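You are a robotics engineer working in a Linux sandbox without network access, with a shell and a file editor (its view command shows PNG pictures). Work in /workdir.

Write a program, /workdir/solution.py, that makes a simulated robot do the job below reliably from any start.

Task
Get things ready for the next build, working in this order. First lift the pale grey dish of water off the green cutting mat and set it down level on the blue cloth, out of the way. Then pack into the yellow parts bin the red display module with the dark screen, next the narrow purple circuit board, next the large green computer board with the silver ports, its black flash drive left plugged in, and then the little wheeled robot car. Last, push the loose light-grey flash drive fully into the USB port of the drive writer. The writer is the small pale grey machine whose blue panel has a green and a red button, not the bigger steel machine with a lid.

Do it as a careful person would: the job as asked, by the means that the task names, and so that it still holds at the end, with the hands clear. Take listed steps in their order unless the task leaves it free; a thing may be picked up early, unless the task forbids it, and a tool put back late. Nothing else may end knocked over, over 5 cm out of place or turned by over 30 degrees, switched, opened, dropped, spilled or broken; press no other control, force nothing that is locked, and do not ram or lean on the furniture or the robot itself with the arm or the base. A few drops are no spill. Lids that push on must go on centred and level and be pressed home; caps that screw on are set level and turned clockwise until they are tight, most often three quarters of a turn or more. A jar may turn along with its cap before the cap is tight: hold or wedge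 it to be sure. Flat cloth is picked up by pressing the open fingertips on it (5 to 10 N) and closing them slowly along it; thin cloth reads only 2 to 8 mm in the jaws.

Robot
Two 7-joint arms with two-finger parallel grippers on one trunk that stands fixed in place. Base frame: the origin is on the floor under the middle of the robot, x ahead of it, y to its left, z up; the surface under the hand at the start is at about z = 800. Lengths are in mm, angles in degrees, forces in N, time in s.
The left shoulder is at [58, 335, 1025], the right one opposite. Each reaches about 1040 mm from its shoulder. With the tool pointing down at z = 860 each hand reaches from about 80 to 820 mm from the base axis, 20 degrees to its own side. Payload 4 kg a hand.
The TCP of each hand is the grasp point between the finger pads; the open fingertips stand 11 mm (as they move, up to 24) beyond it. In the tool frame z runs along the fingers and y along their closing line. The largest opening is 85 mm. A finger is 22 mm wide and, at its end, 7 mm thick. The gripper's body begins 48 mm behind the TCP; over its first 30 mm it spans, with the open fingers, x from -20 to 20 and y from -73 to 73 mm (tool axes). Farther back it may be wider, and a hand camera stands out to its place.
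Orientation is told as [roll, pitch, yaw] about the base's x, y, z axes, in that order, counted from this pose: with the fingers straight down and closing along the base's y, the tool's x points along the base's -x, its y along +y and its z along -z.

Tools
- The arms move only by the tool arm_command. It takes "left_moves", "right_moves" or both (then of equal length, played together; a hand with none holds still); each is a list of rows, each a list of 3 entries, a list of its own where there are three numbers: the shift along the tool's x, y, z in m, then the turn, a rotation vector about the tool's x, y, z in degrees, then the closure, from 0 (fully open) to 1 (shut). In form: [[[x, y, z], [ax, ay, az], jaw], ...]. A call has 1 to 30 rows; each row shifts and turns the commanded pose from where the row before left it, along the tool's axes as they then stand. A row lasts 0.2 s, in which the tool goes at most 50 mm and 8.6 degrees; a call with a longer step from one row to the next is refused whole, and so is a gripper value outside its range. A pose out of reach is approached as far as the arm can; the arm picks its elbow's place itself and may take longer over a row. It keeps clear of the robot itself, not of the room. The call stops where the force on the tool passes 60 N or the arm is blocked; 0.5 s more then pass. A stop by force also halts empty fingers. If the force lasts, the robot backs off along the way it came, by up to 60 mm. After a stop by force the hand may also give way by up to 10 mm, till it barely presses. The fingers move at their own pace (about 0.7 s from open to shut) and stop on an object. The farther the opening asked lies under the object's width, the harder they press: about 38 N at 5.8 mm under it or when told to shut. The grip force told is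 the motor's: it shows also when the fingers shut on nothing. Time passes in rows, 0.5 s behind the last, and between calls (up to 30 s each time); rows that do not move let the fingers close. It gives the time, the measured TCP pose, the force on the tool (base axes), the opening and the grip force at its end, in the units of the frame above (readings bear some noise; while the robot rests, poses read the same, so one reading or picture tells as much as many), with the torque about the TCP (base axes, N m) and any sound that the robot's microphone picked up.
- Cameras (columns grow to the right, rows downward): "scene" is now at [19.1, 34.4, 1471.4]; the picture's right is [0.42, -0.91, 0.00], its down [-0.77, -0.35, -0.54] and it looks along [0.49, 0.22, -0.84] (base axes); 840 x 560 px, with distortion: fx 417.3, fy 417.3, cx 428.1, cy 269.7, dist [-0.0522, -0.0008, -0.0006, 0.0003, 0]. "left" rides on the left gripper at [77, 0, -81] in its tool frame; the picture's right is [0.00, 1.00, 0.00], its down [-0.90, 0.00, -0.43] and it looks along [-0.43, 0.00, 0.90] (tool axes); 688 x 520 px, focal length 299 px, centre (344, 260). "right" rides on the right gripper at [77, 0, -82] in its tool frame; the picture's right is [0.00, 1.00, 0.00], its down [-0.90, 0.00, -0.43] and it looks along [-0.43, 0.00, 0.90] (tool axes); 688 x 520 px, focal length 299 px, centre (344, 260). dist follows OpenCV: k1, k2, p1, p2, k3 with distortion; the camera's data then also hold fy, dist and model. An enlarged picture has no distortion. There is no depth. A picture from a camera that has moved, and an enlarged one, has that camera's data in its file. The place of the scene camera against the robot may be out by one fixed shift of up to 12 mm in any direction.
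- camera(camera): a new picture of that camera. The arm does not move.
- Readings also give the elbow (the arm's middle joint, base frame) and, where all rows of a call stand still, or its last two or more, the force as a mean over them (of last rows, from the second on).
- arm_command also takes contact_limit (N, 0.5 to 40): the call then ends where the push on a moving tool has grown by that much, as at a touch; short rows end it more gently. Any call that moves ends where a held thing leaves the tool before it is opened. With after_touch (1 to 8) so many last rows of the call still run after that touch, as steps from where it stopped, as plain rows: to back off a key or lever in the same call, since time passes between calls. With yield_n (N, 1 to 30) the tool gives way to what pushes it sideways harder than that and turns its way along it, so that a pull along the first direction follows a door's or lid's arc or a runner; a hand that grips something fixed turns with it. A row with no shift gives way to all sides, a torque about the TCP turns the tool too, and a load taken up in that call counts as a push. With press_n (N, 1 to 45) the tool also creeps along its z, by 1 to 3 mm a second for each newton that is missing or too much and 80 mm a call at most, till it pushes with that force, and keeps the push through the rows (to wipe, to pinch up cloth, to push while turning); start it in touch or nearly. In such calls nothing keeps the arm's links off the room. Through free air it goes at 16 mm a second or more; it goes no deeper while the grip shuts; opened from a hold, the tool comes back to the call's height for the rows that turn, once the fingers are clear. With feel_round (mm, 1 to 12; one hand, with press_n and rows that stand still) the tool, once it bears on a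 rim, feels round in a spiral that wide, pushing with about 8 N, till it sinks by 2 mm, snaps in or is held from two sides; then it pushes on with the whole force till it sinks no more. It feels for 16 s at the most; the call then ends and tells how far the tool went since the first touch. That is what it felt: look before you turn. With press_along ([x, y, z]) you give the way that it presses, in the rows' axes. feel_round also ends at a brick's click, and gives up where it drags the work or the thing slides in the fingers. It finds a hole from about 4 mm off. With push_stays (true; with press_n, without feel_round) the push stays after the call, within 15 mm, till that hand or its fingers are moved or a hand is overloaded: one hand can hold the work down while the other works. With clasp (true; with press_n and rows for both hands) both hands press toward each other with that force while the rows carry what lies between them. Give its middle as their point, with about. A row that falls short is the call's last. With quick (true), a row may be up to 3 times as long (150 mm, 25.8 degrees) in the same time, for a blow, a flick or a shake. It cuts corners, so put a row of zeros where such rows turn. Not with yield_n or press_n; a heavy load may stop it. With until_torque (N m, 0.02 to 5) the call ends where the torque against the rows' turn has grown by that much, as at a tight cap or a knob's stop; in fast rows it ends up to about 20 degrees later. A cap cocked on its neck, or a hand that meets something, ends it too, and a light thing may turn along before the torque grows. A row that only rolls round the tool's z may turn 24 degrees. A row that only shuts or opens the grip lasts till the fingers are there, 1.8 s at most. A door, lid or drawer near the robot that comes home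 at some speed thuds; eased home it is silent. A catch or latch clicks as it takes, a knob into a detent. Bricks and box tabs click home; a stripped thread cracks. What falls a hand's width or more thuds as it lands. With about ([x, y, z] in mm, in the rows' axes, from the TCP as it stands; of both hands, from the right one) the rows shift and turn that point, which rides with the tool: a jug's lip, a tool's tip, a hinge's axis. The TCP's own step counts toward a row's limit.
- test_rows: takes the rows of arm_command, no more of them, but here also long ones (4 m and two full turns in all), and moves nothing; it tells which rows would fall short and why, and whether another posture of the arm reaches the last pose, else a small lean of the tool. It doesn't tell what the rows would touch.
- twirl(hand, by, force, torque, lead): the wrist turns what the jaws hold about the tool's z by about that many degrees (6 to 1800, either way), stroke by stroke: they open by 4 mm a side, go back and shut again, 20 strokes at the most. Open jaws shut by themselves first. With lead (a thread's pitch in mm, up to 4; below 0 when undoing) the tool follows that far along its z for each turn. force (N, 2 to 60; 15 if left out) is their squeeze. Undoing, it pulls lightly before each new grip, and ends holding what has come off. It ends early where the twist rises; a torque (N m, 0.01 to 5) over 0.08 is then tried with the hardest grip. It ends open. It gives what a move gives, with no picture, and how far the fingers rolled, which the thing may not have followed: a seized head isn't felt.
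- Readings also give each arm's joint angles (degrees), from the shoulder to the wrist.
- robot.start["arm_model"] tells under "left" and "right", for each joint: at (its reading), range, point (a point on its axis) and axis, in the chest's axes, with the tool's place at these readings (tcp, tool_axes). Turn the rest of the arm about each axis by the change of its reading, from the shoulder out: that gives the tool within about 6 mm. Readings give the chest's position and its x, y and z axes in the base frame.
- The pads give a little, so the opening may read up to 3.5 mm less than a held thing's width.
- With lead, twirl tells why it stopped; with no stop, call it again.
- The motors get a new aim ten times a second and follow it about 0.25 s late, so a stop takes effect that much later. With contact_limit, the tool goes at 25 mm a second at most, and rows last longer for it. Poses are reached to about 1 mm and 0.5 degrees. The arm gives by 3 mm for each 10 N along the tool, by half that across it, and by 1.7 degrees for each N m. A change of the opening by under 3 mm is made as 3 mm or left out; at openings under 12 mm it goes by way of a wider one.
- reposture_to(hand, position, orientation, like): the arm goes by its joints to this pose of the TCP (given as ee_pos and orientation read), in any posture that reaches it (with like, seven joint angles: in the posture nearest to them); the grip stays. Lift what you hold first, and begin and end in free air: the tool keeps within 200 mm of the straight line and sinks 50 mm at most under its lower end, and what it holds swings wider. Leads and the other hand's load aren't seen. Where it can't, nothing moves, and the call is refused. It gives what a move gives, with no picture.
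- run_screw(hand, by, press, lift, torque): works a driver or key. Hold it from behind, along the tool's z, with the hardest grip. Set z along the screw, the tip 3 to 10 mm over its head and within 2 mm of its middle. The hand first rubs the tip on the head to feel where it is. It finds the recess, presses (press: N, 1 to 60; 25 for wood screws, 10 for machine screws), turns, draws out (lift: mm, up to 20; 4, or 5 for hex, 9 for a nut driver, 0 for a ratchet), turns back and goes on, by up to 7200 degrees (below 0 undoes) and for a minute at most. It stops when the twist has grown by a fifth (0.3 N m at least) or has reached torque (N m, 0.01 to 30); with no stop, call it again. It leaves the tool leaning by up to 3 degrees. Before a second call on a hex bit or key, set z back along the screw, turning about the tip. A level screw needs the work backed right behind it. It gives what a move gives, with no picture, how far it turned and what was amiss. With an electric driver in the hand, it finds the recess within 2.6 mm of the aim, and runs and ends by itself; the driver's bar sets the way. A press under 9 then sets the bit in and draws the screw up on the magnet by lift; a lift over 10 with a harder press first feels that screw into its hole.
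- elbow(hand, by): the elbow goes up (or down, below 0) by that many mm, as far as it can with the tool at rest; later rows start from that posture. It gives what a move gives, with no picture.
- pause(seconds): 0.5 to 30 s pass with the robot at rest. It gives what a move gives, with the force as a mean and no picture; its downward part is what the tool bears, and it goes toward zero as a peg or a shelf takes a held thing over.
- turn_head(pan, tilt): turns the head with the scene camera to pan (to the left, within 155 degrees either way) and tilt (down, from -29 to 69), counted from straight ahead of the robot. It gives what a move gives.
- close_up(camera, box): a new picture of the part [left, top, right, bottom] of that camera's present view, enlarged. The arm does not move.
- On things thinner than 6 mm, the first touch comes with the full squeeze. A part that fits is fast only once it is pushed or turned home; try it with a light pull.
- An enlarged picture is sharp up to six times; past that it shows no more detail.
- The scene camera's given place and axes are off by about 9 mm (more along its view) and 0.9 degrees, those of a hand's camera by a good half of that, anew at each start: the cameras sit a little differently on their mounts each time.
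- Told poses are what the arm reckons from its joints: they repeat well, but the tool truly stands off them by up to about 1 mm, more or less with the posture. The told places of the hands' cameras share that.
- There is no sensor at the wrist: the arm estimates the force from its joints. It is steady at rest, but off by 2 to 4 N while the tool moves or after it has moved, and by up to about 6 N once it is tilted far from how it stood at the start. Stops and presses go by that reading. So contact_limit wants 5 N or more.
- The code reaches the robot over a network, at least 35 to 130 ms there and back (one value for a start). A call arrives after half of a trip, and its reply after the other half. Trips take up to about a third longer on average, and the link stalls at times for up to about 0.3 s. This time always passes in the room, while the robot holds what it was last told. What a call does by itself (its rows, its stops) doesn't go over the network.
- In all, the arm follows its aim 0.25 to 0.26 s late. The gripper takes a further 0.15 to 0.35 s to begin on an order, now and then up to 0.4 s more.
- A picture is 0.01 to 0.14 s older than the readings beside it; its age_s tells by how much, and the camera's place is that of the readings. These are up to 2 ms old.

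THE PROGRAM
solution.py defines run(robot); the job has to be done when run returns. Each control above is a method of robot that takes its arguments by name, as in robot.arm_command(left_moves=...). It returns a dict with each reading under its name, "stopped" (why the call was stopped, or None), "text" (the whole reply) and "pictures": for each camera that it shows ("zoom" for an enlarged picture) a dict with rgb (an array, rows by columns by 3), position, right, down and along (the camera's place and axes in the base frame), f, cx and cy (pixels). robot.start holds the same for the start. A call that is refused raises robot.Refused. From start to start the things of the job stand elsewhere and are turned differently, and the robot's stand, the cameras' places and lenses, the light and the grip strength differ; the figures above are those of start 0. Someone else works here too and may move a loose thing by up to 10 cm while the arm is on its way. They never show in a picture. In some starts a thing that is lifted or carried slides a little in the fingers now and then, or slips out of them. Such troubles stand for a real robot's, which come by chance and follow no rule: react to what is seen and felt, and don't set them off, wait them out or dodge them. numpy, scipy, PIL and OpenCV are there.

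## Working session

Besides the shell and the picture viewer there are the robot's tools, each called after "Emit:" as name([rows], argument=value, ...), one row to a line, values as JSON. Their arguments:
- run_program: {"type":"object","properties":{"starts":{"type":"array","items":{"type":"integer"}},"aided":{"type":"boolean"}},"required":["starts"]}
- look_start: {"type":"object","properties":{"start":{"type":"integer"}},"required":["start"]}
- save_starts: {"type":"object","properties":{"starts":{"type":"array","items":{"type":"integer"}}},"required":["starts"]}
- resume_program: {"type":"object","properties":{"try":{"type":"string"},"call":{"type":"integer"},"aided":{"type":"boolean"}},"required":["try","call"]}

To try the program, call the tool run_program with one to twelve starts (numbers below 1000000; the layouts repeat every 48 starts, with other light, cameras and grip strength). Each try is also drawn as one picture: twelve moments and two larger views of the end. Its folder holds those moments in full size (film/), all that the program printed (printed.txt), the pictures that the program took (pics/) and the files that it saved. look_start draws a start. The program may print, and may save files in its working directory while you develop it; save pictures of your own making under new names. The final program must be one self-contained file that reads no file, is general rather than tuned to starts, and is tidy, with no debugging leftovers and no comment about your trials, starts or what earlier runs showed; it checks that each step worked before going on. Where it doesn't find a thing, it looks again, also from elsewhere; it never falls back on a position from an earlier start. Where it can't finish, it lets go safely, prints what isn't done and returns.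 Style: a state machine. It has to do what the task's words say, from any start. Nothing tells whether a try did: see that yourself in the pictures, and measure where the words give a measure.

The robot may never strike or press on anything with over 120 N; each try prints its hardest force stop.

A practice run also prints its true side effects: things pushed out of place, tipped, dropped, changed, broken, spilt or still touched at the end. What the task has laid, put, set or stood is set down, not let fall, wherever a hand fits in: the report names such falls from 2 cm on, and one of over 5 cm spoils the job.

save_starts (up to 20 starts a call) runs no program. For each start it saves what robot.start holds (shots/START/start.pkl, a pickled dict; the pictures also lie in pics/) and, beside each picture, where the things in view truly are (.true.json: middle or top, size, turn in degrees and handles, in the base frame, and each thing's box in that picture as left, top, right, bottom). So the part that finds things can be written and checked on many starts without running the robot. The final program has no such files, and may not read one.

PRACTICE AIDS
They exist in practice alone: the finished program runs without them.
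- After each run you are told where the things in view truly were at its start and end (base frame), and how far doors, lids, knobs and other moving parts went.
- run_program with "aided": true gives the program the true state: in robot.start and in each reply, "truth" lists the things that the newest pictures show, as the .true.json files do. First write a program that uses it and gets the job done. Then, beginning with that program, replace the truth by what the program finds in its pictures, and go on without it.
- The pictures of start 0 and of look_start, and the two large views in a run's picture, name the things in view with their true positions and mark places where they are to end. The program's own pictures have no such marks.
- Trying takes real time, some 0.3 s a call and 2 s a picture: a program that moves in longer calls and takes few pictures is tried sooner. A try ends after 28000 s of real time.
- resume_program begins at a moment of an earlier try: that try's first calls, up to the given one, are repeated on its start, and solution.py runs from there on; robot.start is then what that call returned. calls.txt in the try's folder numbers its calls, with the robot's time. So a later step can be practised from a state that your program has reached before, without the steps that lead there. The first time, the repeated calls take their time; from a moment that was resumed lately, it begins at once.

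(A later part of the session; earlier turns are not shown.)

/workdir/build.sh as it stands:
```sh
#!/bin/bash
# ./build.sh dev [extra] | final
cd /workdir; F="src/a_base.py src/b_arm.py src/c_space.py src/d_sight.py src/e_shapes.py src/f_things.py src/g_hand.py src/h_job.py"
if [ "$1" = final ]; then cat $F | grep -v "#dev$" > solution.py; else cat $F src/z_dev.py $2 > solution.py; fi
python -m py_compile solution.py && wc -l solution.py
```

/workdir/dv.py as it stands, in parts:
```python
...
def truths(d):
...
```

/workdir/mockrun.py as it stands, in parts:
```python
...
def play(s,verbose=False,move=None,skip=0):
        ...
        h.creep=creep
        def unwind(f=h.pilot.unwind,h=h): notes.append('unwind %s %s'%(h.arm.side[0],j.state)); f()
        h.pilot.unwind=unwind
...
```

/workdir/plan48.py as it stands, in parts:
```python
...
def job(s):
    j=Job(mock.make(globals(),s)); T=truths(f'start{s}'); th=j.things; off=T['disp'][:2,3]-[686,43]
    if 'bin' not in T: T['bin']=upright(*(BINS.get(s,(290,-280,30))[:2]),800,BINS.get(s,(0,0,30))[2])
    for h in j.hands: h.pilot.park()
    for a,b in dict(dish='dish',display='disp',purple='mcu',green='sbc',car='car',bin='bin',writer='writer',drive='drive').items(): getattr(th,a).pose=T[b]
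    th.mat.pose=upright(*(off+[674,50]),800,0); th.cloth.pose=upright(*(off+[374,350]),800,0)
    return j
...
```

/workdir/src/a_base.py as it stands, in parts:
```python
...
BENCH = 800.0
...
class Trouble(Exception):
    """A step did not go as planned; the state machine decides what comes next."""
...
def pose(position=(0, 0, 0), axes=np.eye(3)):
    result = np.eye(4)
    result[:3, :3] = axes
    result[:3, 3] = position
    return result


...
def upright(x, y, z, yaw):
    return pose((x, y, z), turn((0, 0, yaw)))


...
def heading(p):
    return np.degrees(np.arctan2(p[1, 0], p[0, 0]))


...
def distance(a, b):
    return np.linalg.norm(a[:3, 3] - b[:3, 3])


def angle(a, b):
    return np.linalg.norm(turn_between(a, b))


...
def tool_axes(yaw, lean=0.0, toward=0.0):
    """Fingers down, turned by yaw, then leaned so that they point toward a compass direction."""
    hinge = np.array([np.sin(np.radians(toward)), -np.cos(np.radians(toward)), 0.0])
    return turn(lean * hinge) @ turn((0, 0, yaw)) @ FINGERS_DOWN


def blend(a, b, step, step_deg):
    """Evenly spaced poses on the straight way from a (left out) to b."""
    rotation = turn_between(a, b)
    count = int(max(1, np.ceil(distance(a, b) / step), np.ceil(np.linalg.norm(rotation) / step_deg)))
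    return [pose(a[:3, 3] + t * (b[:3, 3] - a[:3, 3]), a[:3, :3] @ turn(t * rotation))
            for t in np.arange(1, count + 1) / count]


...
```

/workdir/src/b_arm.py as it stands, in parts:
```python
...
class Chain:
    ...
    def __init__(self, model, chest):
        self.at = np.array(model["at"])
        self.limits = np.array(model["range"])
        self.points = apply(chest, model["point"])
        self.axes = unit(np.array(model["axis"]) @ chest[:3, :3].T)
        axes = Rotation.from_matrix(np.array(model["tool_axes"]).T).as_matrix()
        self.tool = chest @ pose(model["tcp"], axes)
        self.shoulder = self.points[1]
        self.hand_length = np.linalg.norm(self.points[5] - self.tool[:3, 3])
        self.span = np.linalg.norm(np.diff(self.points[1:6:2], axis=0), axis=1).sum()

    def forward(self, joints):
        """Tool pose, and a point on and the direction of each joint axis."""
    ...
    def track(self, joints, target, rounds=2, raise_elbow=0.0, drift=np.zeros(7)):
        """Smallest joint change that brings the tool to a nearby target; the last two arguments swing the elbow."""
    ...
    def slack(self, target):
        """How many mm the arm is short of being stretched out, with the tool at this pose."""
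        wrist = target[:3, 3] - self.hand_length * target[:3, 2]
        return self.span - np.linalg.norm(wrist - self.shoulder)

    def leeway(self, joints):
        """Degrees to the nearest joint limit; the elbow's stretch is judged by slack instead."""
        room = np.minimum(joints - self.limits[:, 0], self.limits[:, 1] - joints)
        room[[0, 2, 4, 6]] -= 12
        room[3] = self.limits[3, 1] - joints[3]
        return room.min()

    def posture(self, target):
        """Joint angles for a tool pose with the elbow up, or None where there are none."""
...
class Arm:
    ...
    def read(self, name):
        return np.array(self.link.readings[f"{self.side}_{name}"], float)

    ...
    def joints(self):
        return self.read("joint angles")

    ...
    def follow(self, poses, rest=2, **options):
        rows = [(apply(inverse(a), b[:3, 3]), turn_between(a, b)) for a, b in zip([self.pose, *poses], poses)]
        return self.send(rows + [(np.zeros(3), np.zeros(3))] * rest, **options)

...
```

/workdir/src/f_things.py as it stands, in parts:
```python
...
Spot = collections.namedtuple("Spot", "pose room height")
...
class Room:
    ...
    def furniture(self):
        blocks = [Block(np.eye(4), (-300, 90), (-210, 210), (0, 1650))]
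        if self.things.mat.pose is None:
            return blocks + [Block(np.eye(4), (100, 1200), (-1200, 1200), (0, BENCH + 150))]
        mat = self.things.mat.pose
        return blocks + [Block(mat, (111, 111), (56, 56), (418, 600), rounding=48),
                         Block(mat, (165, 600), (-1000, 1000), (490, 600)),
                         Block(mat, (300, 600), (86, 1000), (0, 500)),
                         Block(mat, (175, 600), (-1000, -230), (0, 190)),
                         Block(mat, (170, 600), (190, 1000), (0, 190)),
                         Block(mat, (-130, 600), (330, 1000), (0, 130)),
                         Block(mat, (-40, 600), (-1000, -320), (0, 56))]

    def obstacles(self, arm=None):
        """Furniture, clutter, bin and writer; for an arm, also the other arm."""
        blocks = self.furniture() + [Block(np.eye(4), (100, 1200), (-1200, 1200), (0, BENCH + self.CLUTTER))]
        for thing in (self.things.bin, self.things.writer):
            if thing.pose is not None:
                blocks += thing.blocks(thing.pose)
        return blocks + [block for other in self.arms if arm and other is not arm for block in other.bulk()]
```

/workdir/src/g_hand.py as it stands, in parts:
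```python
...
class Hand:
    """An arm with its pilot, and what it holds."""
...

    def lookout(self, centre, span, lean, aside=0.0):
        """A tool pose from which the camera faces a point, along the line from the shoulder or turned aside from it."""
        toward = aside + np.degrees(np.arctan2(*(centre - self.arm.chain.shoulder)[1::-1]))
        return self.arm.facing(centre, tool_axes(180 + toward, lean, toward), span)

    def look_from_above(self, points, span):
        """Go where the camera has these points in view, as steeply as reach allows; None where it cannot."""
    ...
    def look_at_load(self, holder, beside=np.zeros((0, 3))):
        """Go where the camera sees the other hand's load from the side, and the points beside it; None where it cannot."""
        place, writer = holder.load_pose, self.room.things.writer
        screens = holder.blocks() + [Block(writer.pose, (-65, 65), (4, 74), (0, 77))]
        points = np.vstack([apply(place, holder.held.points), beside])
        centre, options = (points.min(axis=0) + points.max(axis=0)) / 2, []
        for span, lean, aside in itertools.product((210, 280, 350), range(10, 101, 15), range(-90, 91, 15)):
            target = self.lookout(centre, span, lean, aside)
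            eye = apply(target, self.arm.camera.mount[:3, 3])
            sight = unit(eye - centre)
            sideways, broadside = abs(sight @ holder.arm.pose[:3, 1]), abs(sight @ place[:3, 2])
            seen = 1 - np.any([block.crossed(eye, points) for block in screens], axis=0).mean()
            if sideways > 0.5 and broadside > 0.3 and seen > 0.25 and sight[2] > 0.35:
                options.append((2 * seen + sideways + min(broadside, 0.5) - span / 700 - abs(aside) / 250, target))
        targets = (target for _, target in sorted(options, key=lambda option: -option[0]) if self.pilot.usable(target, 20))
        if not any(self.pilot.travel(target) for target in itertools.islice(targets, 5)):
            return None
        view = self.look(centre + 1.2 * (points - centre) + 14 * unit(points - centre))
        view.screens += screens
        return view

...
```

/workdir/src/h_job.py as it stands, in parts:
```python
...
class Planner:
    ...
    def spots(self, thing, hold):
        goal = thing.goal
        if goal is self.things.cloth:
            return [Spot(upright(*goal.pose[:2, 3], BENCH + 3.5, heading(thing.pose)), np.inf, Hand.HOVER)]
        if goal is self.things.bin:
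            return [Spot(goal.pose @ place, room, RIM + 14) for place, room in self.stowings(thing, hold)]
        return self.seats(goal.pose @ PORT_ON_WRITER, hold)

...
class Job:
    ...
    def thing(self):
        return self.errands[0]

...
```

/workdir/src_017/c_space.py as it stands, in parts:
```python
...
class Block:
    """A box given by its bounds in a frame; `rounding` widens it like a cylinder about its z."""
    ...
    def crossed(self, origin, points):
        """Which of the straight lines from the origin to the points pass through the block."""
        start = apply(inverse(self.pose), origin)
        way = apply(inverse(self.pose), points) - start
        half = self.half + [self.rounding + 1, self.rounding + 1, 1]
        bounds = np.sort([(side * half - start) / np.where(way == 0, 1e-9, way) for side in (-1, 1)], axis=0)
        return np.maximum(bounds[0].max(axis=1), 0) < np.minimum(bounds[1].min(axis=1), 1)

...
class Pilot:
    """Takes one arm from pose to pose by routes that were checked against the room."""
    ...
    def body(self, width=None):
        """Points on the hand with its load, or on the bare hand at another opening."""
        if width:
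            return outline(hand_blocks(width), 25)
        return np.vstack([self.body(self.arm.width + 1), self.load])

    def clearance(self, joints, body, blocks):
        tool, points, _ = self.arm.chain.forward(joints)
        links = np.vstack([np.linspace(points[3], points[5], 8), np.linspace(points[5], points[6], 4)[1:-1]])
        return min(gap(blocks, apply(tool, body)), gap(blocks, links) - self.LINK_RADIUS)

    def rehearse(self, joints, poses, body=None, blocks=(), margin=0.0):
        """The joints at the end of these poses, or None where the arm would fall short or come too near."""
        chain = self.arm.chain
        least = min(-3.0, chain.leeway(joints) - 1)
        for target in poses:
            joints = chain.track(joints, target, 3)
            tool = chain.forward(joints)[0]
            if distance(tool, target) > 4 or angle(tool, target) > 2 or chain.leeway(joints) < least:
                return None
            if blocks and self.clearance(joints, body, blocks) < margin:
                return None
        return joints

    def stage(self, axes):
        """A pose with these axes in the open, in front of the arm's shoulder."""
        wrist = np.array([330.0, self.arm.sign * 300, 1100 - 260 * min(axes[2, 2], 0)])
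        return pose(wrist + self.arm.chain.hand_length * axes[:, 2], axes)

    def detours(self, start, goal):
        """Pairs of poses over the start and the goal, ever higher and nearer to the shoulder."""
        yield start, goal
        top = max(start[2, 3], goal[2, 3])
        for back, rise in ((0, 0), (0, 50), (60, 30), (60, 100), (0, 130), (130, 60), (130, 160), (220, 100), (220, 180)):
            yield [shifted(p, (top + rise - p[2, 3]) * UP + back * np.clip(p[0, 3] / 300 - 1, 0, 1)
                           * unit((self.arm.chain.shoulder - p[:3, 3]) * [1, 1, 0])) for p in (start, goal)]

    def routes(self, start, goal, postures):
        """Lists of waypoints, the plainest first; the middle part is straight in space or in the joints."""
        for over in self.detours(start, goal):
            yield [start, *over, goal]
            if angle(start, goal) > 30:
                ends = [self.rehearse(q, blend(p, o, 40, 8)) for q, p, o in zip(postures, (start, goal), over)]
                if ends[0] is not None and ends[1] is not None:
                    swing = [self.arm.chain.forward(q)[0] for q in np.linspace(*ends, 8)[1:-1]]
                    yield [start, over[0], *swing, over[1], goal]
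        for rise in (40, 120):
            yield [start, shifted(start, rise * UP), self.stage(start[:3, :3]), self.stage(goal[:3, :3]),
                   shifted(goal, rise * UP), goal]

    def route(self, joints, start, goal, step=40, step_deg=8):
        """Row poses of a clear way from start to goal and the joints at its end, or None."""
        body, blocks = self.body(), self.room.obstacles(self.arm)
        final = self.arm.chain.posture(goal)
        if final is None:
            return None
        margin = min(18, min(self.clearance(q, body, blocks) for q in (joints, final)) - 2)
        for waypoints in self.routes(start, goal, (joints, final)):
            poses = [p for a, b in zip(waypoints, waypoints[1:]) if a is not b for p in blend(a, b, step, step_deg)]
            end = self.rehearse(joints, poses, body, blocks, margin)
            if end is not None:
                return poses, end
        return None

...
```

```bash
cd /workdir && python - <<'E'
s=open('/workdir/src/g_hand.py').read()
s=s.replace('''    def lookout(self, centre, span, lean, aside=0.0):''','''    def lookout(self, centre, span, lean, aside=0.0, roll=0.0):''')
s=s.replace("tool_axes(180 + toward, lean, toward), span)\n\n    def look_from","tool_axes(180 + toward + roll, lean, toward), span)\n\n    def look_from")
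s=s.replace('''        for span, lean, aside in itertools.product((210, 280, 350), range(10, 101, 15), range(-90, 91, 15)):
            target = self.lookout(centre, span, lean, aside)
''','''        for stand in itertools.product((220, 290, 360), range(10, 86, 15), range(-100, 101, 20), (0, 90, 180, 270)):
            target = self.lookout(centre, *stand)
''')
s=s.replace('''            seen = 1 - np.any([block.crossed(eye, points) for block in screens], axis=0).mean()
            if sideways > 0.5 and broadside > 0.3 and seen > 0.25 and sight[2] > 0.35:
                options.append((2 * seen + sideways + min(broadside, 0.5) - span / 700 - abs(aside) / 250, target))
''','''            if sideways > 0.5 and broadside > 0.3 and sight[2] > 0.33 and self.arm.chain.slack(target) > 20:
                seen = 1 - np.any([block.crossed(eye, points) for block in screens], axis=0).mean()
                effort = stand[0] / 900 + angle(pose(axes=tool_axes(180)), target) / 500
                options.append((2 * seen + sideways + min(broadside, 0.5) - effort, target))
''')
open('/workdir/src/g_hand.py','w').write(s)
E
(SKIP=5 timeout 560 python mockrun.py $(seq 0 2 47) 2>&1 | grep -v "all done" > /tmp/m0.txt & SKIP=5 timeout 560 python mockrun.py $(seq 1 2 47) 2>&1 | grep -v "all done" > /tmp/m1.txt; wait); cat /tmp/m0.txt /tmp/m1.txt | sort -n | sed 's/unwind/U/g; s/U r take_stock:flash |//g; s/:flash//g; s/rows [0-9]* rep [0-9]* //; s/relay 0 //; s/0\././g; s/ p1.00//' | cut -c1-200
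```

```text
0 ho 1 9s  vh d219 y.83 n.54 s.79 | va d284 y.79 n.38 s.54
1 ho 1 9s vh d219 y.64 n.52 s.79 | va d358 y.82 n.82 s.60
2 ho 1 10s  vh d219 y.61 n.50 s.83 | va d286 y.62 n.62 s.50 | U l finish: | !!finish: the left arm finds no way into the open
3 ho 1 12s U r hand_over | vh d219 y.65 n.45 s.81 | va d356 y.55 n.55 s.42 | U l finish:
4 ho 0 8s U r aim | va d287 y.77 n.41 s.48
5 ho 0 10s va d287 y.74 n.46 s.48 | U r finish:
6 ho 1 11s  vh d220 y.56 n.47 s.69 | va d288 y.84 n.84 s.60
7 ho 1 12s  vh d220 y.56 n.48 s.69 | va d288 y.80 n.80 s.58
8 ho 1 10s  vh d219 y.63 n.52 s.79 | va d288 y.87 n.87 s.65
9 ho 0 7s va d288 y.80 n.47 s.62
10 ho 1 10s  vh d219 y.56 n.55 s.83 | va d356 y.63 n.63 s.54 | U l finish:
11 ho 0 6s va d358 y.81 n.44 s.65
12 ho 1 10s vh d219 y.63 n.52 s.79 | va d288 y.86 n.86 s.60
13 ho 0 6s va d288 y.77 n.51 s.62
14 ho 1 11s  vh d219 y.56 n.55 s.83 | va d356 y.58 n.58 s.54 | U l finish:
15 ho 0 7s  va d287 y.71 n.50 s.48
16 ho 0 8s  va d288 y.82 n.42 s.65
17 ho 0 9s U r aim | va d287 y.74 n.45 s.48
18 ho 2 11s vh d218 y.80 n.50 s.83 | vh d222 y.59 n.37 s.56 | va d283 y.83 n.83 s.65 | U r finish:
19 ho 1 10s vh d218 y.82 n.56 s.79 | va d354 y.68 n.53 s.54 p.94 | U l finish:
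20 ho 1 11s vh d220 y.62 n.45 s.65 | va d358 y.71 n.71 s.56 | U l finish:
21 ho 0 8s va d358 y.79 n.47 s.62
22 ho 0 8s  va d288 y.82 n.42 s.65
23 ho 1 11s  vh d219 y.56 n.55 s.83 | va d356 y.55 n.55 s.38 | U l finish:
24 ho 0 9s  U r aim | va d288 y.83 n.40 s.65
25 ho 1 8s vh d219 y.69 n.48 s.77 | va d288 y.87 n.87 s.65
26 ho 1 11s vh d220 y.62 n.44 s.65 | va d288 y.80 n.80 s.58 | U l finish:
27 ho 0 9s  va d288 y.78 n.50 s.62 | U r finish:
28 ho 1 11s  vh d219 y.70 n.52 s.79 | va d358 y.74 n.74 s.56 | U l finish:
29 ho 2 13s vh d218 y.80 n.50 s.83 | vh d223 y.50 n.52 s.67 | va d282 y.61 n.61 s.31
30 ho 0 7s  va d358 y.81 n.43 s.65
31 ho 1 11s  vh d219 y.57 n.55 s.83 | va d356 y.63 n.63 s.54 | U l finish:
32 ho 1 12s  vh d220 y.67 n.40 s.77 | va d358 y.87 n.87 s.65 | U l finish:
33 ho 0 8s va d288 y.82 n.42 s.65
34 ho 2 13s vh d219 y.82 n.48 s.83 | vh d223 y.72 n.64 s.62 | U r hand_over | va d357 y.68 n.54 s.56 p.76
35 ho 2 14s  vh d217 y.83 n.52 s.83 | vh d222 y.76 n.62 s.62 | va d357 y.74 n.45 s.56 | U r finish:
36 ho 1 12s  vh d220 y.56 n.48 s.69 | va d358 y.79 n.79 s.58 | U l finish:
37 ho 2 13s vh d218 y.86 n.50 s.67 | vh d223 y.50 n.42 s.67 | va d282 y.87 n.87 s.62 | U r finish:
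38 ho 1 11s  vh d219 y.61 n.50 s.83 | va d356 y.61 n.61 s.54 | U l finish:
39 ho 2 13s vh d219 y.88 n.44 s.67 | U l hand_over | vh d219 y.58 n.37 s.54 | va d282 y.85 n.85 s.62
40 ho 1 12s  vh d219 y.57 n.55 s.83 | va d356 y.66 n.66 s.56 | U l finish:
41 ho 0 8s  va d288 y.82 n.42 s.65
42 ho 1 10s vh d220 y.55 n.48 s.79 | va d358 y.78 n.78 s.56
43 ho 1 11s vh d219 y.61 n.50 s.83 | va d356 y.66 n.66 s.56 | U l finish:
44 ho 0 7s  va d287 y.71 n.50 s.48
45 ho 1 15s vh d219 y.66 n.44 s.81 | va d356 y.58 n.58 s.54
46 ho 0 9s U r aim | va d288 y.81 n.45 s.65
47 ho 0 8s  va d288 y.83 n.41 s.65
```

```bash
cd /workdir && cat > /tmp/v.py <<'E'
import sys
exec(open('/workdir/mockrun.py').read().split("if __name__=='__main__':\n    import os")[0])
def why(P,goal):
    arm=P.arm; joints=arm.joints; body,blocks=P.body(),P.room.obstacles(arm); final=arm.chain.posture(goal)
    print('  from',d6(arm.pose)[:3],'z',arm.pose[:3,2],'x',arm.pose[:3,0],'q',joints.round(),'to',goal[:3,3].round(),None if final is None else final.round())
    if final is None: return
    margin=min(18,min(P.clearance(q,body,blocks) for q in (joints,final))-2); out=[]
    for wp in P.routes(arm.pose,goal,(joints,final)):
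        poses=[p for a,b in zip(wp,wp[1:]) if a is not b for p in blend(a,b,40,8)]; q=joints; least=min(-3,arm.chain.leeway(q)-1); r='ok'
        for i,t in enumerate(poses):
            q=arm.chain.track(q,t,3); tool=arm.chain.forward(q)[0]
            if distance(tool,t)>4 or angle(tool,t)>2: r='short'; break
            if arm.chain.leeway(q)<least: room=np.minimum(q-arm.chain.limits[:,0],arm.chain.limits[:,1]-q); room[[0,2,4,6]]-=12; room[3]=99; r='J%d'%(np.argmin(room)+1); break
            c=[P.clearance(q,body,[b]) for b in blocks]
            if min(c)<margin: r='b%d'%np.argmin(c); break
        out.append(f'{r}@{i}/{len(poses)}')
    print('   margin %.0f'%margin,*out)
_tr=Pilot.travel
def tr(self,goal,*a):
    ok=_tr(self,goal,*a)
    if not ok: why(self,goal)
    return ok
Pilot.travel=tr
for s in map(int,sys.argv[1:]): play(s,skip=5)
E
python /tmp/v.py 2 5 24 2>&1 | sed 's/np.float64//g; s/  */ /g' | cut -c1-260
```

```text
 from [ 270. -540. 1090.] z [ 0. 0. -1.] x [ 1. -0. 0.] q [-42. -2. 3. 100. 0. 82. 45.] to [ 283. -177. 1101.] [ 16. -25. -9. 119. -9. 61. 13.]
 margin 18 b0@2/10 b0@8/14 b0@3/12 b0@9/16 b0@4/14 b0@10/18 b0@4/13 b0@10/17 b0@5/16 b0@11/20 b0@7/18 b0@14/22 b0@4/14 b0@10/18 b0@8/19 b0@16/23 b0@5/16 b0@11/20 b0@9/20 b0@16/24 b0@17/20 b0@20/26
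 from [833.51 49.84 969.47] z [ 0.75 -0.2 -0.63] x [ 0.61 -0.16 0.78] q [ 23. 47. 1. 72. -157. -12. 153.] to [ 270. 540. 1090.] [-33. -2. 12. 101. 0. 82. 45.]
 margin 18 J7@6/19 b1@2/26 b1@1/24 b1@1/33 b1@1/26 b1@1/38 b1@1/24 b1@1/34 b1@1/27 b1@1/39 b1@0/30 b1@2/24 b1@2/36 b1@1/28 b1@1/44 b1@2/25 b1@2/37 b1@2/29 b1@0/25 b1@0/30
 from [833.51 49.84 969.47] z [ 0.75 -0.2 -0.63] x [ 0.61 -0.16 0.78] q [ 23. 47. 1. 72. -157. -12. 153.] to [ 562. 238. 1069.] [-16. 3. -23. 123. -54. 7. 60.]
 margin 18 J7@8/9 b1@1/13 b1@0/15 b1@1/14 b1@1/17 b1@0/19 b1@2/18 b1@1/21 b1@2/22 b1@2/24 b1@0/13 b1@0/19
 from [833.51 49.84 969.47] z [ 0.75 -0.2 -0.63] x [ 0.61 -0.16 0.78] q [ 23. 47. 1. 72. -157. -12. 153.] to [ 538. 420. 1069.] [ 12. 2. 7. 123. 71. 29. -94.]
 margin 18 b0@8/13 b1@2/17 b1@1/16 b1@1/23 b1@0/18 b1@0/26 b1@1/18 b1@1/25 b1@1/21 b1@1/29 b1@0/22 b1@2/20 b1@2/29 b1@1/24 b1@1/36 b1@2/24 b1@2/36 b1@2/26 b1@0/18 b1@0/24
 from [833.51 49.84 969.47] z [ 0.75 -0.2 -0.63] x [ 0.61 -0.16 0.78] q [ 23. 47. 1. 72. -157. -12. 153.] to [ 450. 92. 1069.] [-19. 3. -26. 123. -67. 41. 102.]
 margin 18 J7@3/10 b1@3/16 b1@1/14 b1@1/21 b1@0/16 b1@0/25 b1@1/15 b1@1/22 b1@1/18 b1@1/28 b1@0/20 b1@2/17 b1@2/25 b1@1/21 b1@1/33 b1@2/19 b1@2/29 b1@2/22 b1@0/18 b1@0/24
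 from [833.51 49.84 969.47] z [ 0.75 -0.2 -0.63] x [ 0.61 -0.16 0.78] q [ 23. 47. 1. 72. -157. -12. 153.] to [ 392. 532. 1069.] [ 24. 2. 19. 124. 60. 62. -114.]
 margin 18 b0@7/17 b1@2/25 b1@1/21 b1@1/29 b1@0/23 b1@0/33 b1@1/21 b1@1/32 b1@1/25 b1@1/38 b1@0/27 b1@2/22 b1@2/35 b1@1/27 b1@1/44 b1@2/24 b1@2/40 b1@2/26 b1@0/24 b1@0/30
 from [833.51 49.84 969.47] z [ 0.75 -0.2 -0.63] x [ 0.61 -0.16 0.78] q [ 23. 47. 1. 72. -157. -12. 153.] to [ 268. 68. 1069.] [-23. 3. -30. 122. -52. 73. 122.]
 margin 18 J7@2/15 b1@2/20 b1@1/19 b1@1/26 b1@0/21 b1@0/29 b1@1/18 b1@1/25 b1@1/22 b1@1/34 b1@0/25 b1@2/20 b1@2/29 b1@1/24 b1@1/36 b1@2/23 b1@2/33 b1@2/26 b1@0/24 b1@0/30
2 rows 368 rep 3 ho 1 relay 0 14s unwind r take_stock:flash | vh d219 y0.61 n0.50 s0.83 | va d286 y0.62 n0.62 s0.50 p1.00 | unwind l finish: | !!finish: the left arm finds no way into the open
 from [738.09 67.56 937.79] z [ 0.93 -0.15 -0.34] x [ 0.34 -0.05 0.94] q [ 77. 71. 63. 75. 22. 18. -92.] to [ 270. -540. 1090.] [-33. -2. 12. 101. 0. 82. 45.]
 margin 18 b0@0/20 b4@6/28 b1@3/25 b1@3/33 b1@3/28 b1@3/36 b0@0/24 b0@0/32 b0@0/28 b0@0/36 b1@3/32 b1@3/40 b0@0/26 b0@0/34 b0@0/30 b0@0/38 b0@0/27 b0@0/34 b0@0/30 b0@0/37 b0@1/30 b0@3/34
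 from [738.09 67.56 937.79] z [ 0.93 -0.15 -0.34] x [ 0.34 -0.05 0.94] q [ 77. 71. 63. 75. 22. 18. -92.] to [ 617. -345. 1083.] [ 38. 12. 37. 132. -14. -31. 1.]
 margin 18 b0@0/12 b1@3/16 b1@3/18 b0@0/18 b0@0/21 b1@3/22 b0@0/21 b0@0/25 b0@0/25 b0@0/27 b0@1/16 b0@3/21
 from [738.09 67.56 937.79] z [ 0.93 -0.15 -0.34] x [ 0.34 -0.05 0.94] q [ 77. 71. 63. 75. 22. 18. -92.] to [ 565. -129. 1083.] [-48. 27. -70. 130. 11. -25. 19.]
 margin 18 b0@0/8 b8@2/21 b1@3/12 b1@3/25 b1@3/14 b1@3/26 b0@0/14 b0@0/28 b0@0/17 b0@0/31 b1@3/18 b1@3/30 b0@0/18 b0@0/34 b0@0/21 b0@0/37 b0@0/21 b0@0/44 b0@0/23 b0@0/46 b0@1/21 b0@3/26
 from [738.09 67.56 937.79] z [ 0.93 -0.15 -0.34] x [ 0.34 -0.05 0.94] q [ 77. 71. 63. 75. 22. 18. -92.] to [ 501. -535. 1083.] [ 25. 11. 22. 132. -79. -51. 39.]
 margin 18 b0@0/17 b4@7/22 b1@3/22 b1@3/26 b1@3/24 b1@3/29 b0@0/22 b0@0/28 b0@0/25 b0@0/32 b1@3/28 b1@3/36 b0@0/24 b0@0/31 b0@0/28 b0@0/40 b0@0/26 b0@0/37 b0@0/28 b0@0/43 b0@1/21 b0@3/26
 from [738.09 67.56 937.79] z [ 0.93 -0.15 -0.34] x [ 0.34 -0.05 0.94] q [ 77. 71. 63. 75. 22. 18. -92.] to [ 375. -13. 1083.] [-16. 13. -25. 131. -88. 59. 139.]
 margin 18 b0@0/12 b8@2/29 b1@3/17 b1@3/31 b1@3/19 b1@3/30 b0@0/18 b0@0/33 b0@0/22 b0@0/32 b1@3/23 b1@3/33 b0@0/21 b0@0/35 b0@0/26 b0@0/37 b0@0/24 b0@0/39 b0@0/27 b0@0/39 b0@1/27 b0@3/32
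all done
5 rows 309 rep 1 ho 0 relay 0 12s va d287 y0.74 n0.46 s0.48 p1.00 | unwind r finish:
 from [ 270. -540. 1090.] z [ 0. 0. -1.] x [1. 0. 0.] q [-45. -2. 0. 100. 0. 82. 45.] to [ 258. -288. 1100.] [ 2. -35. -2. 123. -6. 68. 11.]
 margin 18 b0@1/7 b0@2/9 b0@3/11 b0@3/10 b0@4/13 b0@6/15 b0@3/11 b0@7/16 b0@4/13 b0@7/17 b0@14/19 b0@17/25
 from [ 632.01 -235.55 898.13] z [ 0.32 0.12 -0.94] x [-0.88 -0.32 -0.34] q [ 39. 41. 53. 96. -55. 49. -124.] to [717. -14. 918.] [ 61. 54. 32. 100. -51. -31. 6.]
 margin 18 b0@14/21 b8@2/26 b0@15/23 b8@8/28 b0@15/25 b0@27/30 b0@10/25 b0@25/30 b0@9/28 b0@25/33 b0@16/29 b0@29/36 b0@3/29 b0@3/33 b0@4/33 b0@4/40 b0@3/35 b0@3/37 b0@3/38 b0@5/41
 from [ 632.01 -235.55 898.13] z [ 0.32 0.12 -0.94] x [-0.88 -0.32 -0.34] q [ 39. 41. 53. 96. -55. 49. -124.] to [ 429. -264. 1053.] None
all done
24 rows 290 rep 2 ho 0 relay 0 11s unwind r take_stock:flash | unwind r aim:flash | va d288 y0.83 n0.40 s0.65 p1.00
```

```bash
cd /workdir && python - <<'E'
s=open('/workdir/src/c_space.py').read()
a=s.index('    def rehearse('); b=s.index('    def stage(')
s=s[:a]+'''    def rehearse(self, joints, poses):
        """The joints at each of these poses in turn, as far as the arm can follow them."""
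        chain = self.arm.chain
        least = min(-3.0, chain.leeway(joints) - 1)
        for target in poses:
            joints = chain.track(joints, target, 3)
            tool = chain.forward(joints)[0]
            if distance(tool, target) > 4 or angle(tool, target) > 2 or chain.leeway(joints) < least:
                return
            yield joints

'''+s[b:]
s=s.replace('''        for back, rise in ((0, 0), (0, 50), (60, 30), (60, 100), (0, 130), (130, 60), (130, 160), (220, 100), (220, 180)):
''','''        for back, rise in ((0, 0), (0, 50), (60, 30), (60, 100), (0, 130), (130, 0), (130, 60), (130, 160), (220, 0),
                           (220, 100), (220, 180)):
''')
s=s.replace('''                ends = [self.rehearse(q, blend(p, o, 40, 8)) for q, p, o in zip(postures, (start, goal), over)]
                if ends[0] is not None and ends[1] is not None:
                    swing = [self.arm.chain.forward(q)[0] for q in np.linspace(*ends, 8)[1:-1]]
                    yield [start, over[0], *swing, over[1], goal]
''','''                ends = [[q, *self.rehearse(q, blend(p, o, 40, 8))][-1] for q, p, o in zip(postures, (start, goal), over)]
                swing = [self.arm.chain.forward(q)[0] for q in np.linspace(*ends, 8)[1:-1]]
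                yield [start, over[0], *swing, over[1], goal]
''')
a=s.index('    def route(self'); b=s.index('    def unwind(')
s=s[:a]+'''    def route(self, goal, step, step_deg):
        """Row poses of the plainest roomy way to the goal, or else of the least narrow one; None where there is none."""
        joints, final = self.arm.joints, self.arm.chain.posture(goal)
        if final is None:
            return None
        body, blocks = self.body(), self.room.obstacles(self.arm)
        at_ends = min(self.clearance(q, body, blocks) for q in (joints, final)) - 2
        best, widest = None, min(4, at_ends - 3)
        for waypoints in self.routes(self.arm.pose, goal, (joints, final)):
            poses = [p for a, b in zip(waypoints, waypoints[1:]) if a is not b for p in blend(a, b, step, step_deg)]
            rooms = list(itertools.takewhile(lambda room: room > widest,
                                             (self.clearance(q, body, blocks) for q in self.rehearse(joints, poses))))
            if len(rooms) == len(poses):
                best, widest = poses, min(rooms)
                if widest >= min(18, at_ends):
                    break
        return best

    def travel(self, goal, step=40, step_deg=8):
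        """Follow a clear route to the goal; tells whether there was one."""
        way = self.route(goal, step, step_deg)
        stopped = way and self.arm.follow(way)
        if stopped:
            raise Trouble(f"the {self.arm.side} arm was stopped on its way: {stopped}")
        return way is not None

'''+s[b:]
open('/workdir/src/c_space.py','w').write(s)
s=open('/workdir/src/f_things.py').read()
s=s.replace("blocks = [Block(np.eye(4), (-300, 90), (-210, 210), (0, 1650))]","blocks = [Block(np.eye(4), (-300, 90), (-210, 210), (0, 1150)), Block(np.eye(4), (-300, 90), (-120, 120), (0, 1650))]")
open('/workdir/src/f_things.py','w').write(s)
E
cat > mr <<'E'
#!/bin/bash
(timeout 570 python mockrun.py $(seq 0 2 47) 2>&1 | grep -v "all done" > /tmp/m0.txt & timeout 570 python mockrun.py $(seq 1 2 47) 2>&1 | grep -v "all done" > /tmp/m1.txt; wait)
cat /tmp/m0.txt /tmp/m1.txt | sort -n | sed 's/unwind/U/g; s/:flash//g; s/rows [0-9]* rep [0-9]* //; s/relay 0 //; s/v[ha] d[^|]*|*//g; s/  */ /g' | cut -c1-150 | paste -sd';' | fold -w 4000
E
chmod +x mr; SKIP=5 ./mr
```

```text
0 ho 1 10s ;1 ho 1 10s ;2 ho 1 9s U l finish:;3 ho 1 10s ;4 ho 0 11s ;5 ho 0 11s U r finish:;6 ho 1 12s ;7 ho 1 12s ;8 ho 1 10s ;9 ho 0 8s ;10 ho 1 11s U r take_stock | U l finish:;11 ho 0 7s ;12 ho 1 11s ;13 ho 0 6s ;14 ho 1 13s U r hand_over | U l finish:;15 ho 0 8s ;16 ho 0 7s ;17 ho 0 10s U r aim | ;18 ho 2 11s U r finish:;19 ho 1 11s U l finish:;20 ho 1 13s U l finish:;21 ho 0 7s ;22 ho 0 8s ;23 ho 1 13s U r hand_over | U l finish:;24 ho 0 10s ;25 ho 1 9s ;26 ho 1 13s ;27 ho 0 9s ;28 ho 1 10s ;29 ho 2 14s ;30 ho 0 7s ;31 ho 1 11s ;32 ho 1 10s ;33 ho 0 7s ;34 ho 2 14s U r hand_over | ;35 ho 2 11s U r finish:;36 ho 1 12s U r take_stock | U l finish:;37 ho 2 12s U r finish:;38 ho 1 11s U l finish:;39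 ho 2 13s U l hand_over | ;40 ho 1 12s U r hand_over | U l finish:;41 ho 0 7s ;42 ho 1 9s ;43 ho 1 10s ;44 ho 0 6s ;45 ho 1 12s ;46 ho 0 10s ;47 ho 0 7s 
```

```bash
cd /workdir && ./mr; ./build.sh dev
```

```text
0 ho 1 17s ;1 ho 1 18s U l finish:;2 ho 0 8s U l deliver:purpl | !!deliver:purpl the left arm finds no clear way;3 ho 0 2s short 30 dish of water | !!deliver:dish the dish of water met something on its way down;4 ho 0 16s ;5 ho 0 2s short 41 dish of water | !!deliver:dish the dish of water met something on its way down;6 ho 1 18s short 6 purple circuit board | U l finish:;7 ho 0 6s short 32 purple circuit board | !!deliver:purpl the purple circuit board met something on its way down;8 ho 1 15s ;9 ho 0 16s ;10 ho 0 4s short 51 display module | !!deliver:displ the display module met something on its way down;11 ho 0 13s ;12 ho 1 14s ;13 ho 0 12s ;14 ho 1 16s U r hand_over | ;15 ho 0 12s U r take_stock:dish | ;16 ho 0 13s ;17 ho 0 2s short 53 dish of water | !!deliver:dish the dish of water met something on its way down;18 ho 2 17s U r finish:;19 ho 1 21s U l survey:dish | U l deliver:purpl | U l deliver:robot | U l hand_over | U l finish:;20 ho 0 4s short 59 purple circuit board | !!deliver:purpl the purple circuit board met something on its way down;21 ho 0 9s U l deliver:green | !!deliver:green the left arm finds no way into the open;22 ho 0 12s ;23 ho 0 2s short 41 dish of water | !!deliver:dish the dish of water met something on its way down;24 ho 0 2s U r take_stock:dish | short 52 dish of water | !!deliver:dish the dish of water met something on its way down;25 ho 1 14s ;26 ho 0 2s short 61 dish of water | !!deliver:dish the dish of water met something on its way down;27 ho 0 2s short 52 dish of water | !!deliver:dish the dish of water met something on its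 way down;28 ho 1 15s U l finish:;29 ho 2 16s ;30 ho 0 11s ;31 ho 0 2s short 44 dish of water | !!deliver:dish the dish of water met something on its way down;32 ho 1 14s U l finish:;33 ho 0 12s ;34 ho 2 15s U r hand_over | ;35 ho 2 15s U r finish:;36 ho 1 15s U r take_stock:dish | U l finish:;37 ho 0 11s U l deliver:purpl | !!deliver:purpl the left arm finds no clear way;38 ho 1 14s U r take_stock:dish | U l finish:;39 ho 2 15s U r finish:;40 ho 0 2s U l survey:dish | U r take_stock:dish | short 51 dish of water | !!deliver:dish the dish of water met something on its way down;41 ho 0 12s ;42 ho 1 11s ;43 ho 0 2s short 41 dish of water | !!deliver:dish the dish of water met something on its way down;44 ho 0 10s ;45 ho 0 1s short 42 dish of water | !!deliver:dish the dish of water met something on its way down;46 ho 0 2s short 27 dish of water | !!deliver:dish the dish of water met something on its way down;47 ho 0 13s U l deliver:purpl | 
1921 solution.py
```

```bash
cd /workdir && python - <<'E' 2>&1 | sed 's/np.float64//g; s/  */ /g' | cut -c1-200
exec(open('/workdir/mockrun.py').read().split("if __name__=='__main__':\n    import os")[0])
j=play(3,True); h=j.hands[0]; print(h.arm.joints.round(),d6(h.arm.pose),h.arm.chain.limits)
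j=play(20,False); h=j.hand; print(h.arm.side,h.arm.joints.round(),d6(h.arm.pose),h.arm.chain.posture(h.arm.pose))
E
```

```text
survey:dish [ 4. 6. -14. 82. 1. 92. 162.] [ 3. 22. -38. 81. 13. 82. 139.]
take_stock:dish [-51. -2. -5. 100. -0. 82. 45.] [-72. -1. -26. 100. -1. 82. 46.]
plan:dish [-51. -2. -5. 100. -0. 82. 45.] [-54. -2. -8. 100. -0. 82. 46.]
approach:dish [-51. -2. -5. 100. -0. 82. 45.] [-54. -2. -8. 100. -0. 82. 46.]
grasp:dish [-13. 23. -34. 110. 16. 52. 60.] [-54. -2. -8. 100. -0. 82. 46.]
dispatch:dish [-13. 23. -34. 110. 16. 52. 60.] [-54. -2. -8. 100. -0. 82. 46.]
deliver:dish [-13. 23. -34. 110. 16. 52. 60.] [-54. -2. -8. 100. -0. 82. 46.]
3 rows 380 rep 0 ho 0 relay 0 2s short 30 dish of water | !!deliver:dish the dish of water met something on its way down
[-44. 11. -25. 145. 11. 23. 99.] [ 260.13 410.54 847.16 -125.69 125.22 -1.86] [[-175. 175.]
 [-126. 126.]
 [-175. 175.]
 [ 2. 145.]
 [-175. 175.]
 [-117. 117.]
 [-175. 175.]]
20 rows 655 rep 1 ho 0 relay 0 4s short 59 purple circuit board | !!deliver:purpl the purple circuit board met something on its way down
right [ 4. 23. -4. 145. -130. 27. 123.] [ 413.81 -165.85 854.9 -150.44 -4.28 -35.07] [-28. 32.35 -47.73 143.88 -6.31 -17.44 1.31]
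```

```bash
cd /workdir && python - <<'E' 2>&1 | sed 's/np.float64//g; s/  */ /g' | cut -c1-200
exec(open('/workdir/plan48.py').read().split("if __name__")[0])
j=job(0); c=j.hands[0].arm.chain; print(c.hand_length,c.span,c.shoulder)
for q4 in (2,20,120,130,135,140,145):
    t,p,_=c.forward(np.array([0,10,0,q4,0,30,0.])); print(q4,np.linalg.norm(p[5]-c.shoulder))
for s in range(48):
    T=truths(f'start{s}'); off=T['disp'][:2,3]-[686,43]; print(s,off,end='; ')
E
```

```text
309.50032310162135 735.1017925548565 [ 57.67 334.69 1024.9 ]
2 735.3790204161733
20 724.8832782614966
120 381.0002457696254
130 327.42653691691766
135 300.1507785980007
140 272.74357508798954
145 245.40443768025017
0 [0. 0.]; 1 [0. 0.]; 2 [-50. 0.]; 3 [-100. 50.]; 4 [-50. 0.]; 5 [-100. -50.]; 6 [-50. -50.]; 7 [-50. -50.]; 8 [0. 0.]; 9 [-50. 50.]; 10 [-50. -50.]; 11 [0. 0.]; 12 [0. 0.]; 13 [ 0. 50.]; 14 [-50. -50
```

```bash
cd /workdir && python - <<'E'
s=open('/workdir/src/b_arm.py').read()
s=s.replace('''        self.span = np.linalg.norm(np.diff(self.points[1:6:2], axis=0), axis=1).sum()
''','''        self.span = np.linalg.norm(np.diff(self.points[1:6:2], axis=0), axis=1).sum()
        self.folded = np.linalg.norm(self.forward(np.eye(7)[3] * self.limits[3, 1])[1][5] - self.shoulder)
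''')
s=s.replace('''        """How many mm the arm is short of being stretched out, with the tool at this pose."""
        wrist = target[:3, 3] - self.hand_length * target[:3, 2]
        return self.span - np.linalg.norm(wrist - self.shoulder)
''','''        """How many mm the arm is short of being stretched out or folded up, with the tool at this pose."""
        reach = np.linalg.norm(target[:3, 3] - self.hand_length * target[:3, 2] - self.shoulder)
        return min(self.span - reach, reach - self.folded - 10)
''')
open('/workdir/src/b_arm.py','w').write(s)
s=open('/workdir/src/h_job.py').read()
s=s.replace('''            return [Spot(upright(*goal.pose[:2, 3], BENCH + 3.5, heading(thing.pose)), np.inf, Hand.HOVER)]
''','''            return [Spot(upright(goal.pose[0, 3] + ahead, goal.pose[1, 3], BENCH + 3.5, heading(thing.pose) + yaw),
                         5 - abs(yaw) / 150 - ahead / 25, Hand.HOVER) for ahead in (0, 15) for yaw in range(-135, 181, 45)]
''')
open('/workdir/src/h_job.py','w').write(s)
E
./mr
```

```text
0 ho 1 13s ;1 ho 1 14s U l finish:;2 ho 0 7s U l deliver:purpl | !!deliver:purpl the left arm finds no clear way;3 ho 1 15s ;4 ho 0 13s ;5 ho 0 15s U r finish:;6 ho 1 17s U l finish:;7 ho 1 21s ;8 ho 1 20s ;9 ho 0 18s ;10 ho 1 19s ;11 ho 0 16s ;12 ho 1 18s ;13 ho 0 14s ;14 ho 1 19s U r hand_over | ;15 ho 0 14s U r take_stock:dish | ;16 ho 0 15s ;17 ho 0 18s ;18 ho 2 19s U r finish:;19 ho 1 24s U l survey:dish | U l deliver:purpl | U l deliver:robot | U l hand_over | U l finish:;20 ho 1 22s U r approach | U l finish:;21 ho 0 12s U l deliver:green | !!deliver:green the left arm finds no way into the open;22 ho 0 17s ;23 ho 1 23s U r hand_over | U l finish:;24 ho 0 20s U r take_stock:dish | ;25 ho 1 18s ;26 ho 1 21s ;27 ho 0 19s ;28 ho 1 21s U l finish:;29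 ho 2 23s ;30 ho 0 15s ;31 ho 0 10s U l deliver:purpl | !!deliver:purpl the left arm finds no clear way;32 ho 1 19s U l finish:;33 ho 0 16s ;34 ho 0 17s U r deliver:green | !!deliver:green the right arm finds no clear way;35 ho 2 21s U r finish:;36 ho 1 20s U r take_stock:dish | U l finish:;37 ho 0 15s U l deliver:purpl | !!deliver:purpl the left arm finds no clear way;38 ho 1 21s U r take_stock:dish | U l finish:;39 ho 2 22s U r finish:;40 ho 1 24s U l survey:dish | U r take_stock:dish | U r hand_over | U l finish:;41 ho 0 19s ;42 ho 1 19s ;43 ho 1 21s ;44 ho 0 15s ;45 ho 1 23s ;46 ho 0 17s ;47 ho 0 19s U l deliver:purpl | 
```

```bash
cd /workdir && cat > why.py <<'E'
import sys
exec(open('/workdir/mockrun.py').read().split("if __name__=='__main__':\n    import os")[0])
def why(P,goal):
    arm=P.arm; joints=arm.joints; body,blocks=P.body(),P.room.obstacles(arm); final=arm.chain.posture(goal)
    print(arm.side[0],'from',d6(arm.pose)[:3].round(),'z',arm.pose[:3,2].round(1),'x',arm.pose[:3,0].round(1),'q',joints.round(),'to',goal[:3,3].round(),'z',goal[:3,2].round(1),'x',goal[:3,0].round(1),None if final is None else final.round())
    if final is None: return
    margin=min(4,min(P.clearance(q,body,blocks) for q in (joints,final))-5); out=[]
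    for wp in P.routes(arm.pose,goal,(joints,final)):
        poses=[p for a,b in zip(wp,wp[1:]) if a is not b for p in blend(a,b,40,8)]; q=joints; least=min(-3,arm.chain.leeway(q)-1); r='ok'
        for i,t in enumerate(poses):
            q=arm.chain.track(q,t,3); tool=arm.chain.forward(q)[0]
            if distance(tool,t)>4 or angle(tool,t)>2: r='short'; break
            if arm.chain.leeway(q)<least: room=np.minimum(q-arm.chain.limits[:,0],arm.chain.limits[:,1]-q); room[[0,2,4,6]]-=12; room[3]=145-q[3]; r='J%d'%(np.argmin(room)+1); break
            c=[P.clearance(q,body,[b]) for b in blocks]
            if min(c)<margin: r='b%d'%np.argmin(c); break
        out.append(f'{r}@{i}/{len(poses)}')
    print('   margin %.0f'%margin,*out[:8],*out[-3:])
_tr=Pilot.travel; seen=set()
def tr(self,goal,*a):
    ok=_tr(self,goal,*a); key=(self.arm.pose.round().tobytes(),goal.round().tobytes())
    if not ok and key not in seen: why(self,goal); seen.add(key)
    return ok
Pilot.travel=tr
for s in map(int,sys.argv[1:]): play(s)
E
python why.py 2 21 34 2>&1 | sed 's/np.float64//g; s/  */ /g; s/\. / /g' | cut -c1-220
```

```text
l from [589 47 905.] z [ 0.1 -0.4 -0.9] x [ 0.2 -0.9 0.4] q [ -8 49 -50 80 24 50 40.] to [317 -84 976.] z [-0.2 0.5 -0.8] x [-0.9 0.3 0.3] [ 65 53 10 45 0 114 147.]
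 margin 4 b10@12/17 b9@2/21 J6@17/20 b10@17/24 J6@16/23 J6@22/27 J6@16/21 J6@21/25 J6@26/36 J6@37/41 J6@36/45
2 rows 654 rep 2 ho 0 relay 0 12s unwind l deliver:purpl | !!deliver:purpl the left arm finds no clear way
l from [594 24 903.] z [ 0.2 -0.1 -1 ] x [ 0.9 -0.4 0.2] q [ 62 51 64 81 126 -64 -146.] to [ 340 -176 969.] z [ 0.2 -0 -1 ] x [ 1 -0.1 0.2] [ 67 35 -1 74 14 65 -65.]
 margin 4 b1@2/9 b1@4/12 J7@5/14 b1@3/12 b1@5/16 J7@6/18 b1@3/13 b1@3/15 b1@3/22 b1@4/26 b1@5/29
l from [594 24 903.] z [ 0.2 -0.1 -1 ] x [ 0.9 -0.4 0.2] q [ 62 51 64 81 126 -64 -146.] to [ 397 266 1052.] z [ 0.2 -0.1 -1 ] x [ 0.9 -0.4 0.2] [ -4 -4 -9 111 -7 60 24.]
 margin 4 b1@4/9 b1@6/13 b1@7/15 b1@5/13 b1@8/17 J7@6/19 b1@3/13 b1@4/15 b1@3/20 b1@4/13 b1@5/18
l from [594 24 903.] z [ 0.2 -0.1 -1 ] x [ 0.9 -0.4 0.2] q [ 62 51 64 81 126 -64 -146.] to [ 401 323 1052.] z [ 0.2 0.1 -1 ] x [0.9 0.3 0.2] [ 8 -4 2 111 7 60 -27.]
 margin 4 b1@4/10 b2@7/27 b1@6/14 b2@10/34 b1@7/16 b2@12/38 b1@5/14 b2@12/35 b1@3/50 b1@4/18 b1@5/23
l from [594 24 903.] z [ 0.2 -0.1 -1 ] x [ 0.9 -0.4 0.2] q [ 62 51 64 81 126 -64 -146.] to [ 353 229 1052.] z [ 0.1 -0.2 -1 ] x [ 0.3 -0.9 0.2] [-14 -4 -18 110 -15 68 72.]
 margin 4 J5@7/9 b2@7/28 b1@6/13 b2@10/36 J5@11/15 b2@11/41 b1@5/13 b2@12/37 b1@3/52 b1@4/18 b1@5/23
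l from [594 24 903.] z [ 0.2 -0.1 -1 ] x [ 0.9 -0.4 0.2] q [ 62 51 64 81 126 -64 -146.] to [ 364 367 1052.] z [ 0.1 0.2 -1 ] x [0.4 0.9 0.2] [ 17 -4 10 111 15 69 -75.]
 margin 4 J7@4/12 b2@8/28 J7@6/17 b2@10/35 J7@6/19 b2@11/39 b1@5/18 b2@12/36 b1@3/51 b1@4/24 b1@5/29
l from [594 24 903.] z [ 0.2 -0.1 -1 ] x [ 0.9 -0.4 0.2] q [ 62 51 64 81 126 -64 -146.] to [ 296 233 1052.] z [-0.1 -0.2 -1 ] x [-0.4 -0.9 0.2] [-22 -4 -26 110 -15 79 117.]
 margin 4 J5@10/12 b2@7/30 J5@13/17 b2@10/38 J5@14/19 b2@12/45 b1@6/18 b2@11/39 b1@3/55 b1@4/24 b1@5/29
21 rows 792 rep 0 ho 0 relay 0 17s unwind l deliver:green | !!deliver:green the left arm finds no way into the open
r from [644 -77 903.] z [ 0.2 -0.1 -1 ] x [ 0.9 -0.5 0.2] q [ 30 46 2 66 12 61 -62.] to [ 347 -287 969.] z [-0.2 0 -1 ] x [-1 0 0.2] [ 59 23 71 110 -19 77 -160.]
 margin 4 b10@11/20 b10@12/21 J7@20/23 J7@21/24 J7@20/25 J7@21/26 J7@20/24 J7@21/25 J7@27/36 J7@27/35 J7@28/38
r from [ 330 -300 1050.] z [-0 -0 -1.] x [ 1 -0 -0.] q [ 3 -4 -3 110 -0 74 -6.] to [ 347 -287 969.] z [-0.2 0 -1 ] x [-1 0 0.2] [ 59 23 71 110 -19 77 -160.]
 margin 4 J7@20/23 J7@25/28 J7@21/27 J7@26/32 J7@22/29 J7@27/34 J7@21/27 J7@26/32 J7@30/42 J7@23/30 J7@27/36
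34 rows 765 rep 1 ho 0 relay 0 24s unwind r deliver:green | !!deliver:green the right arm finds no clear way
```

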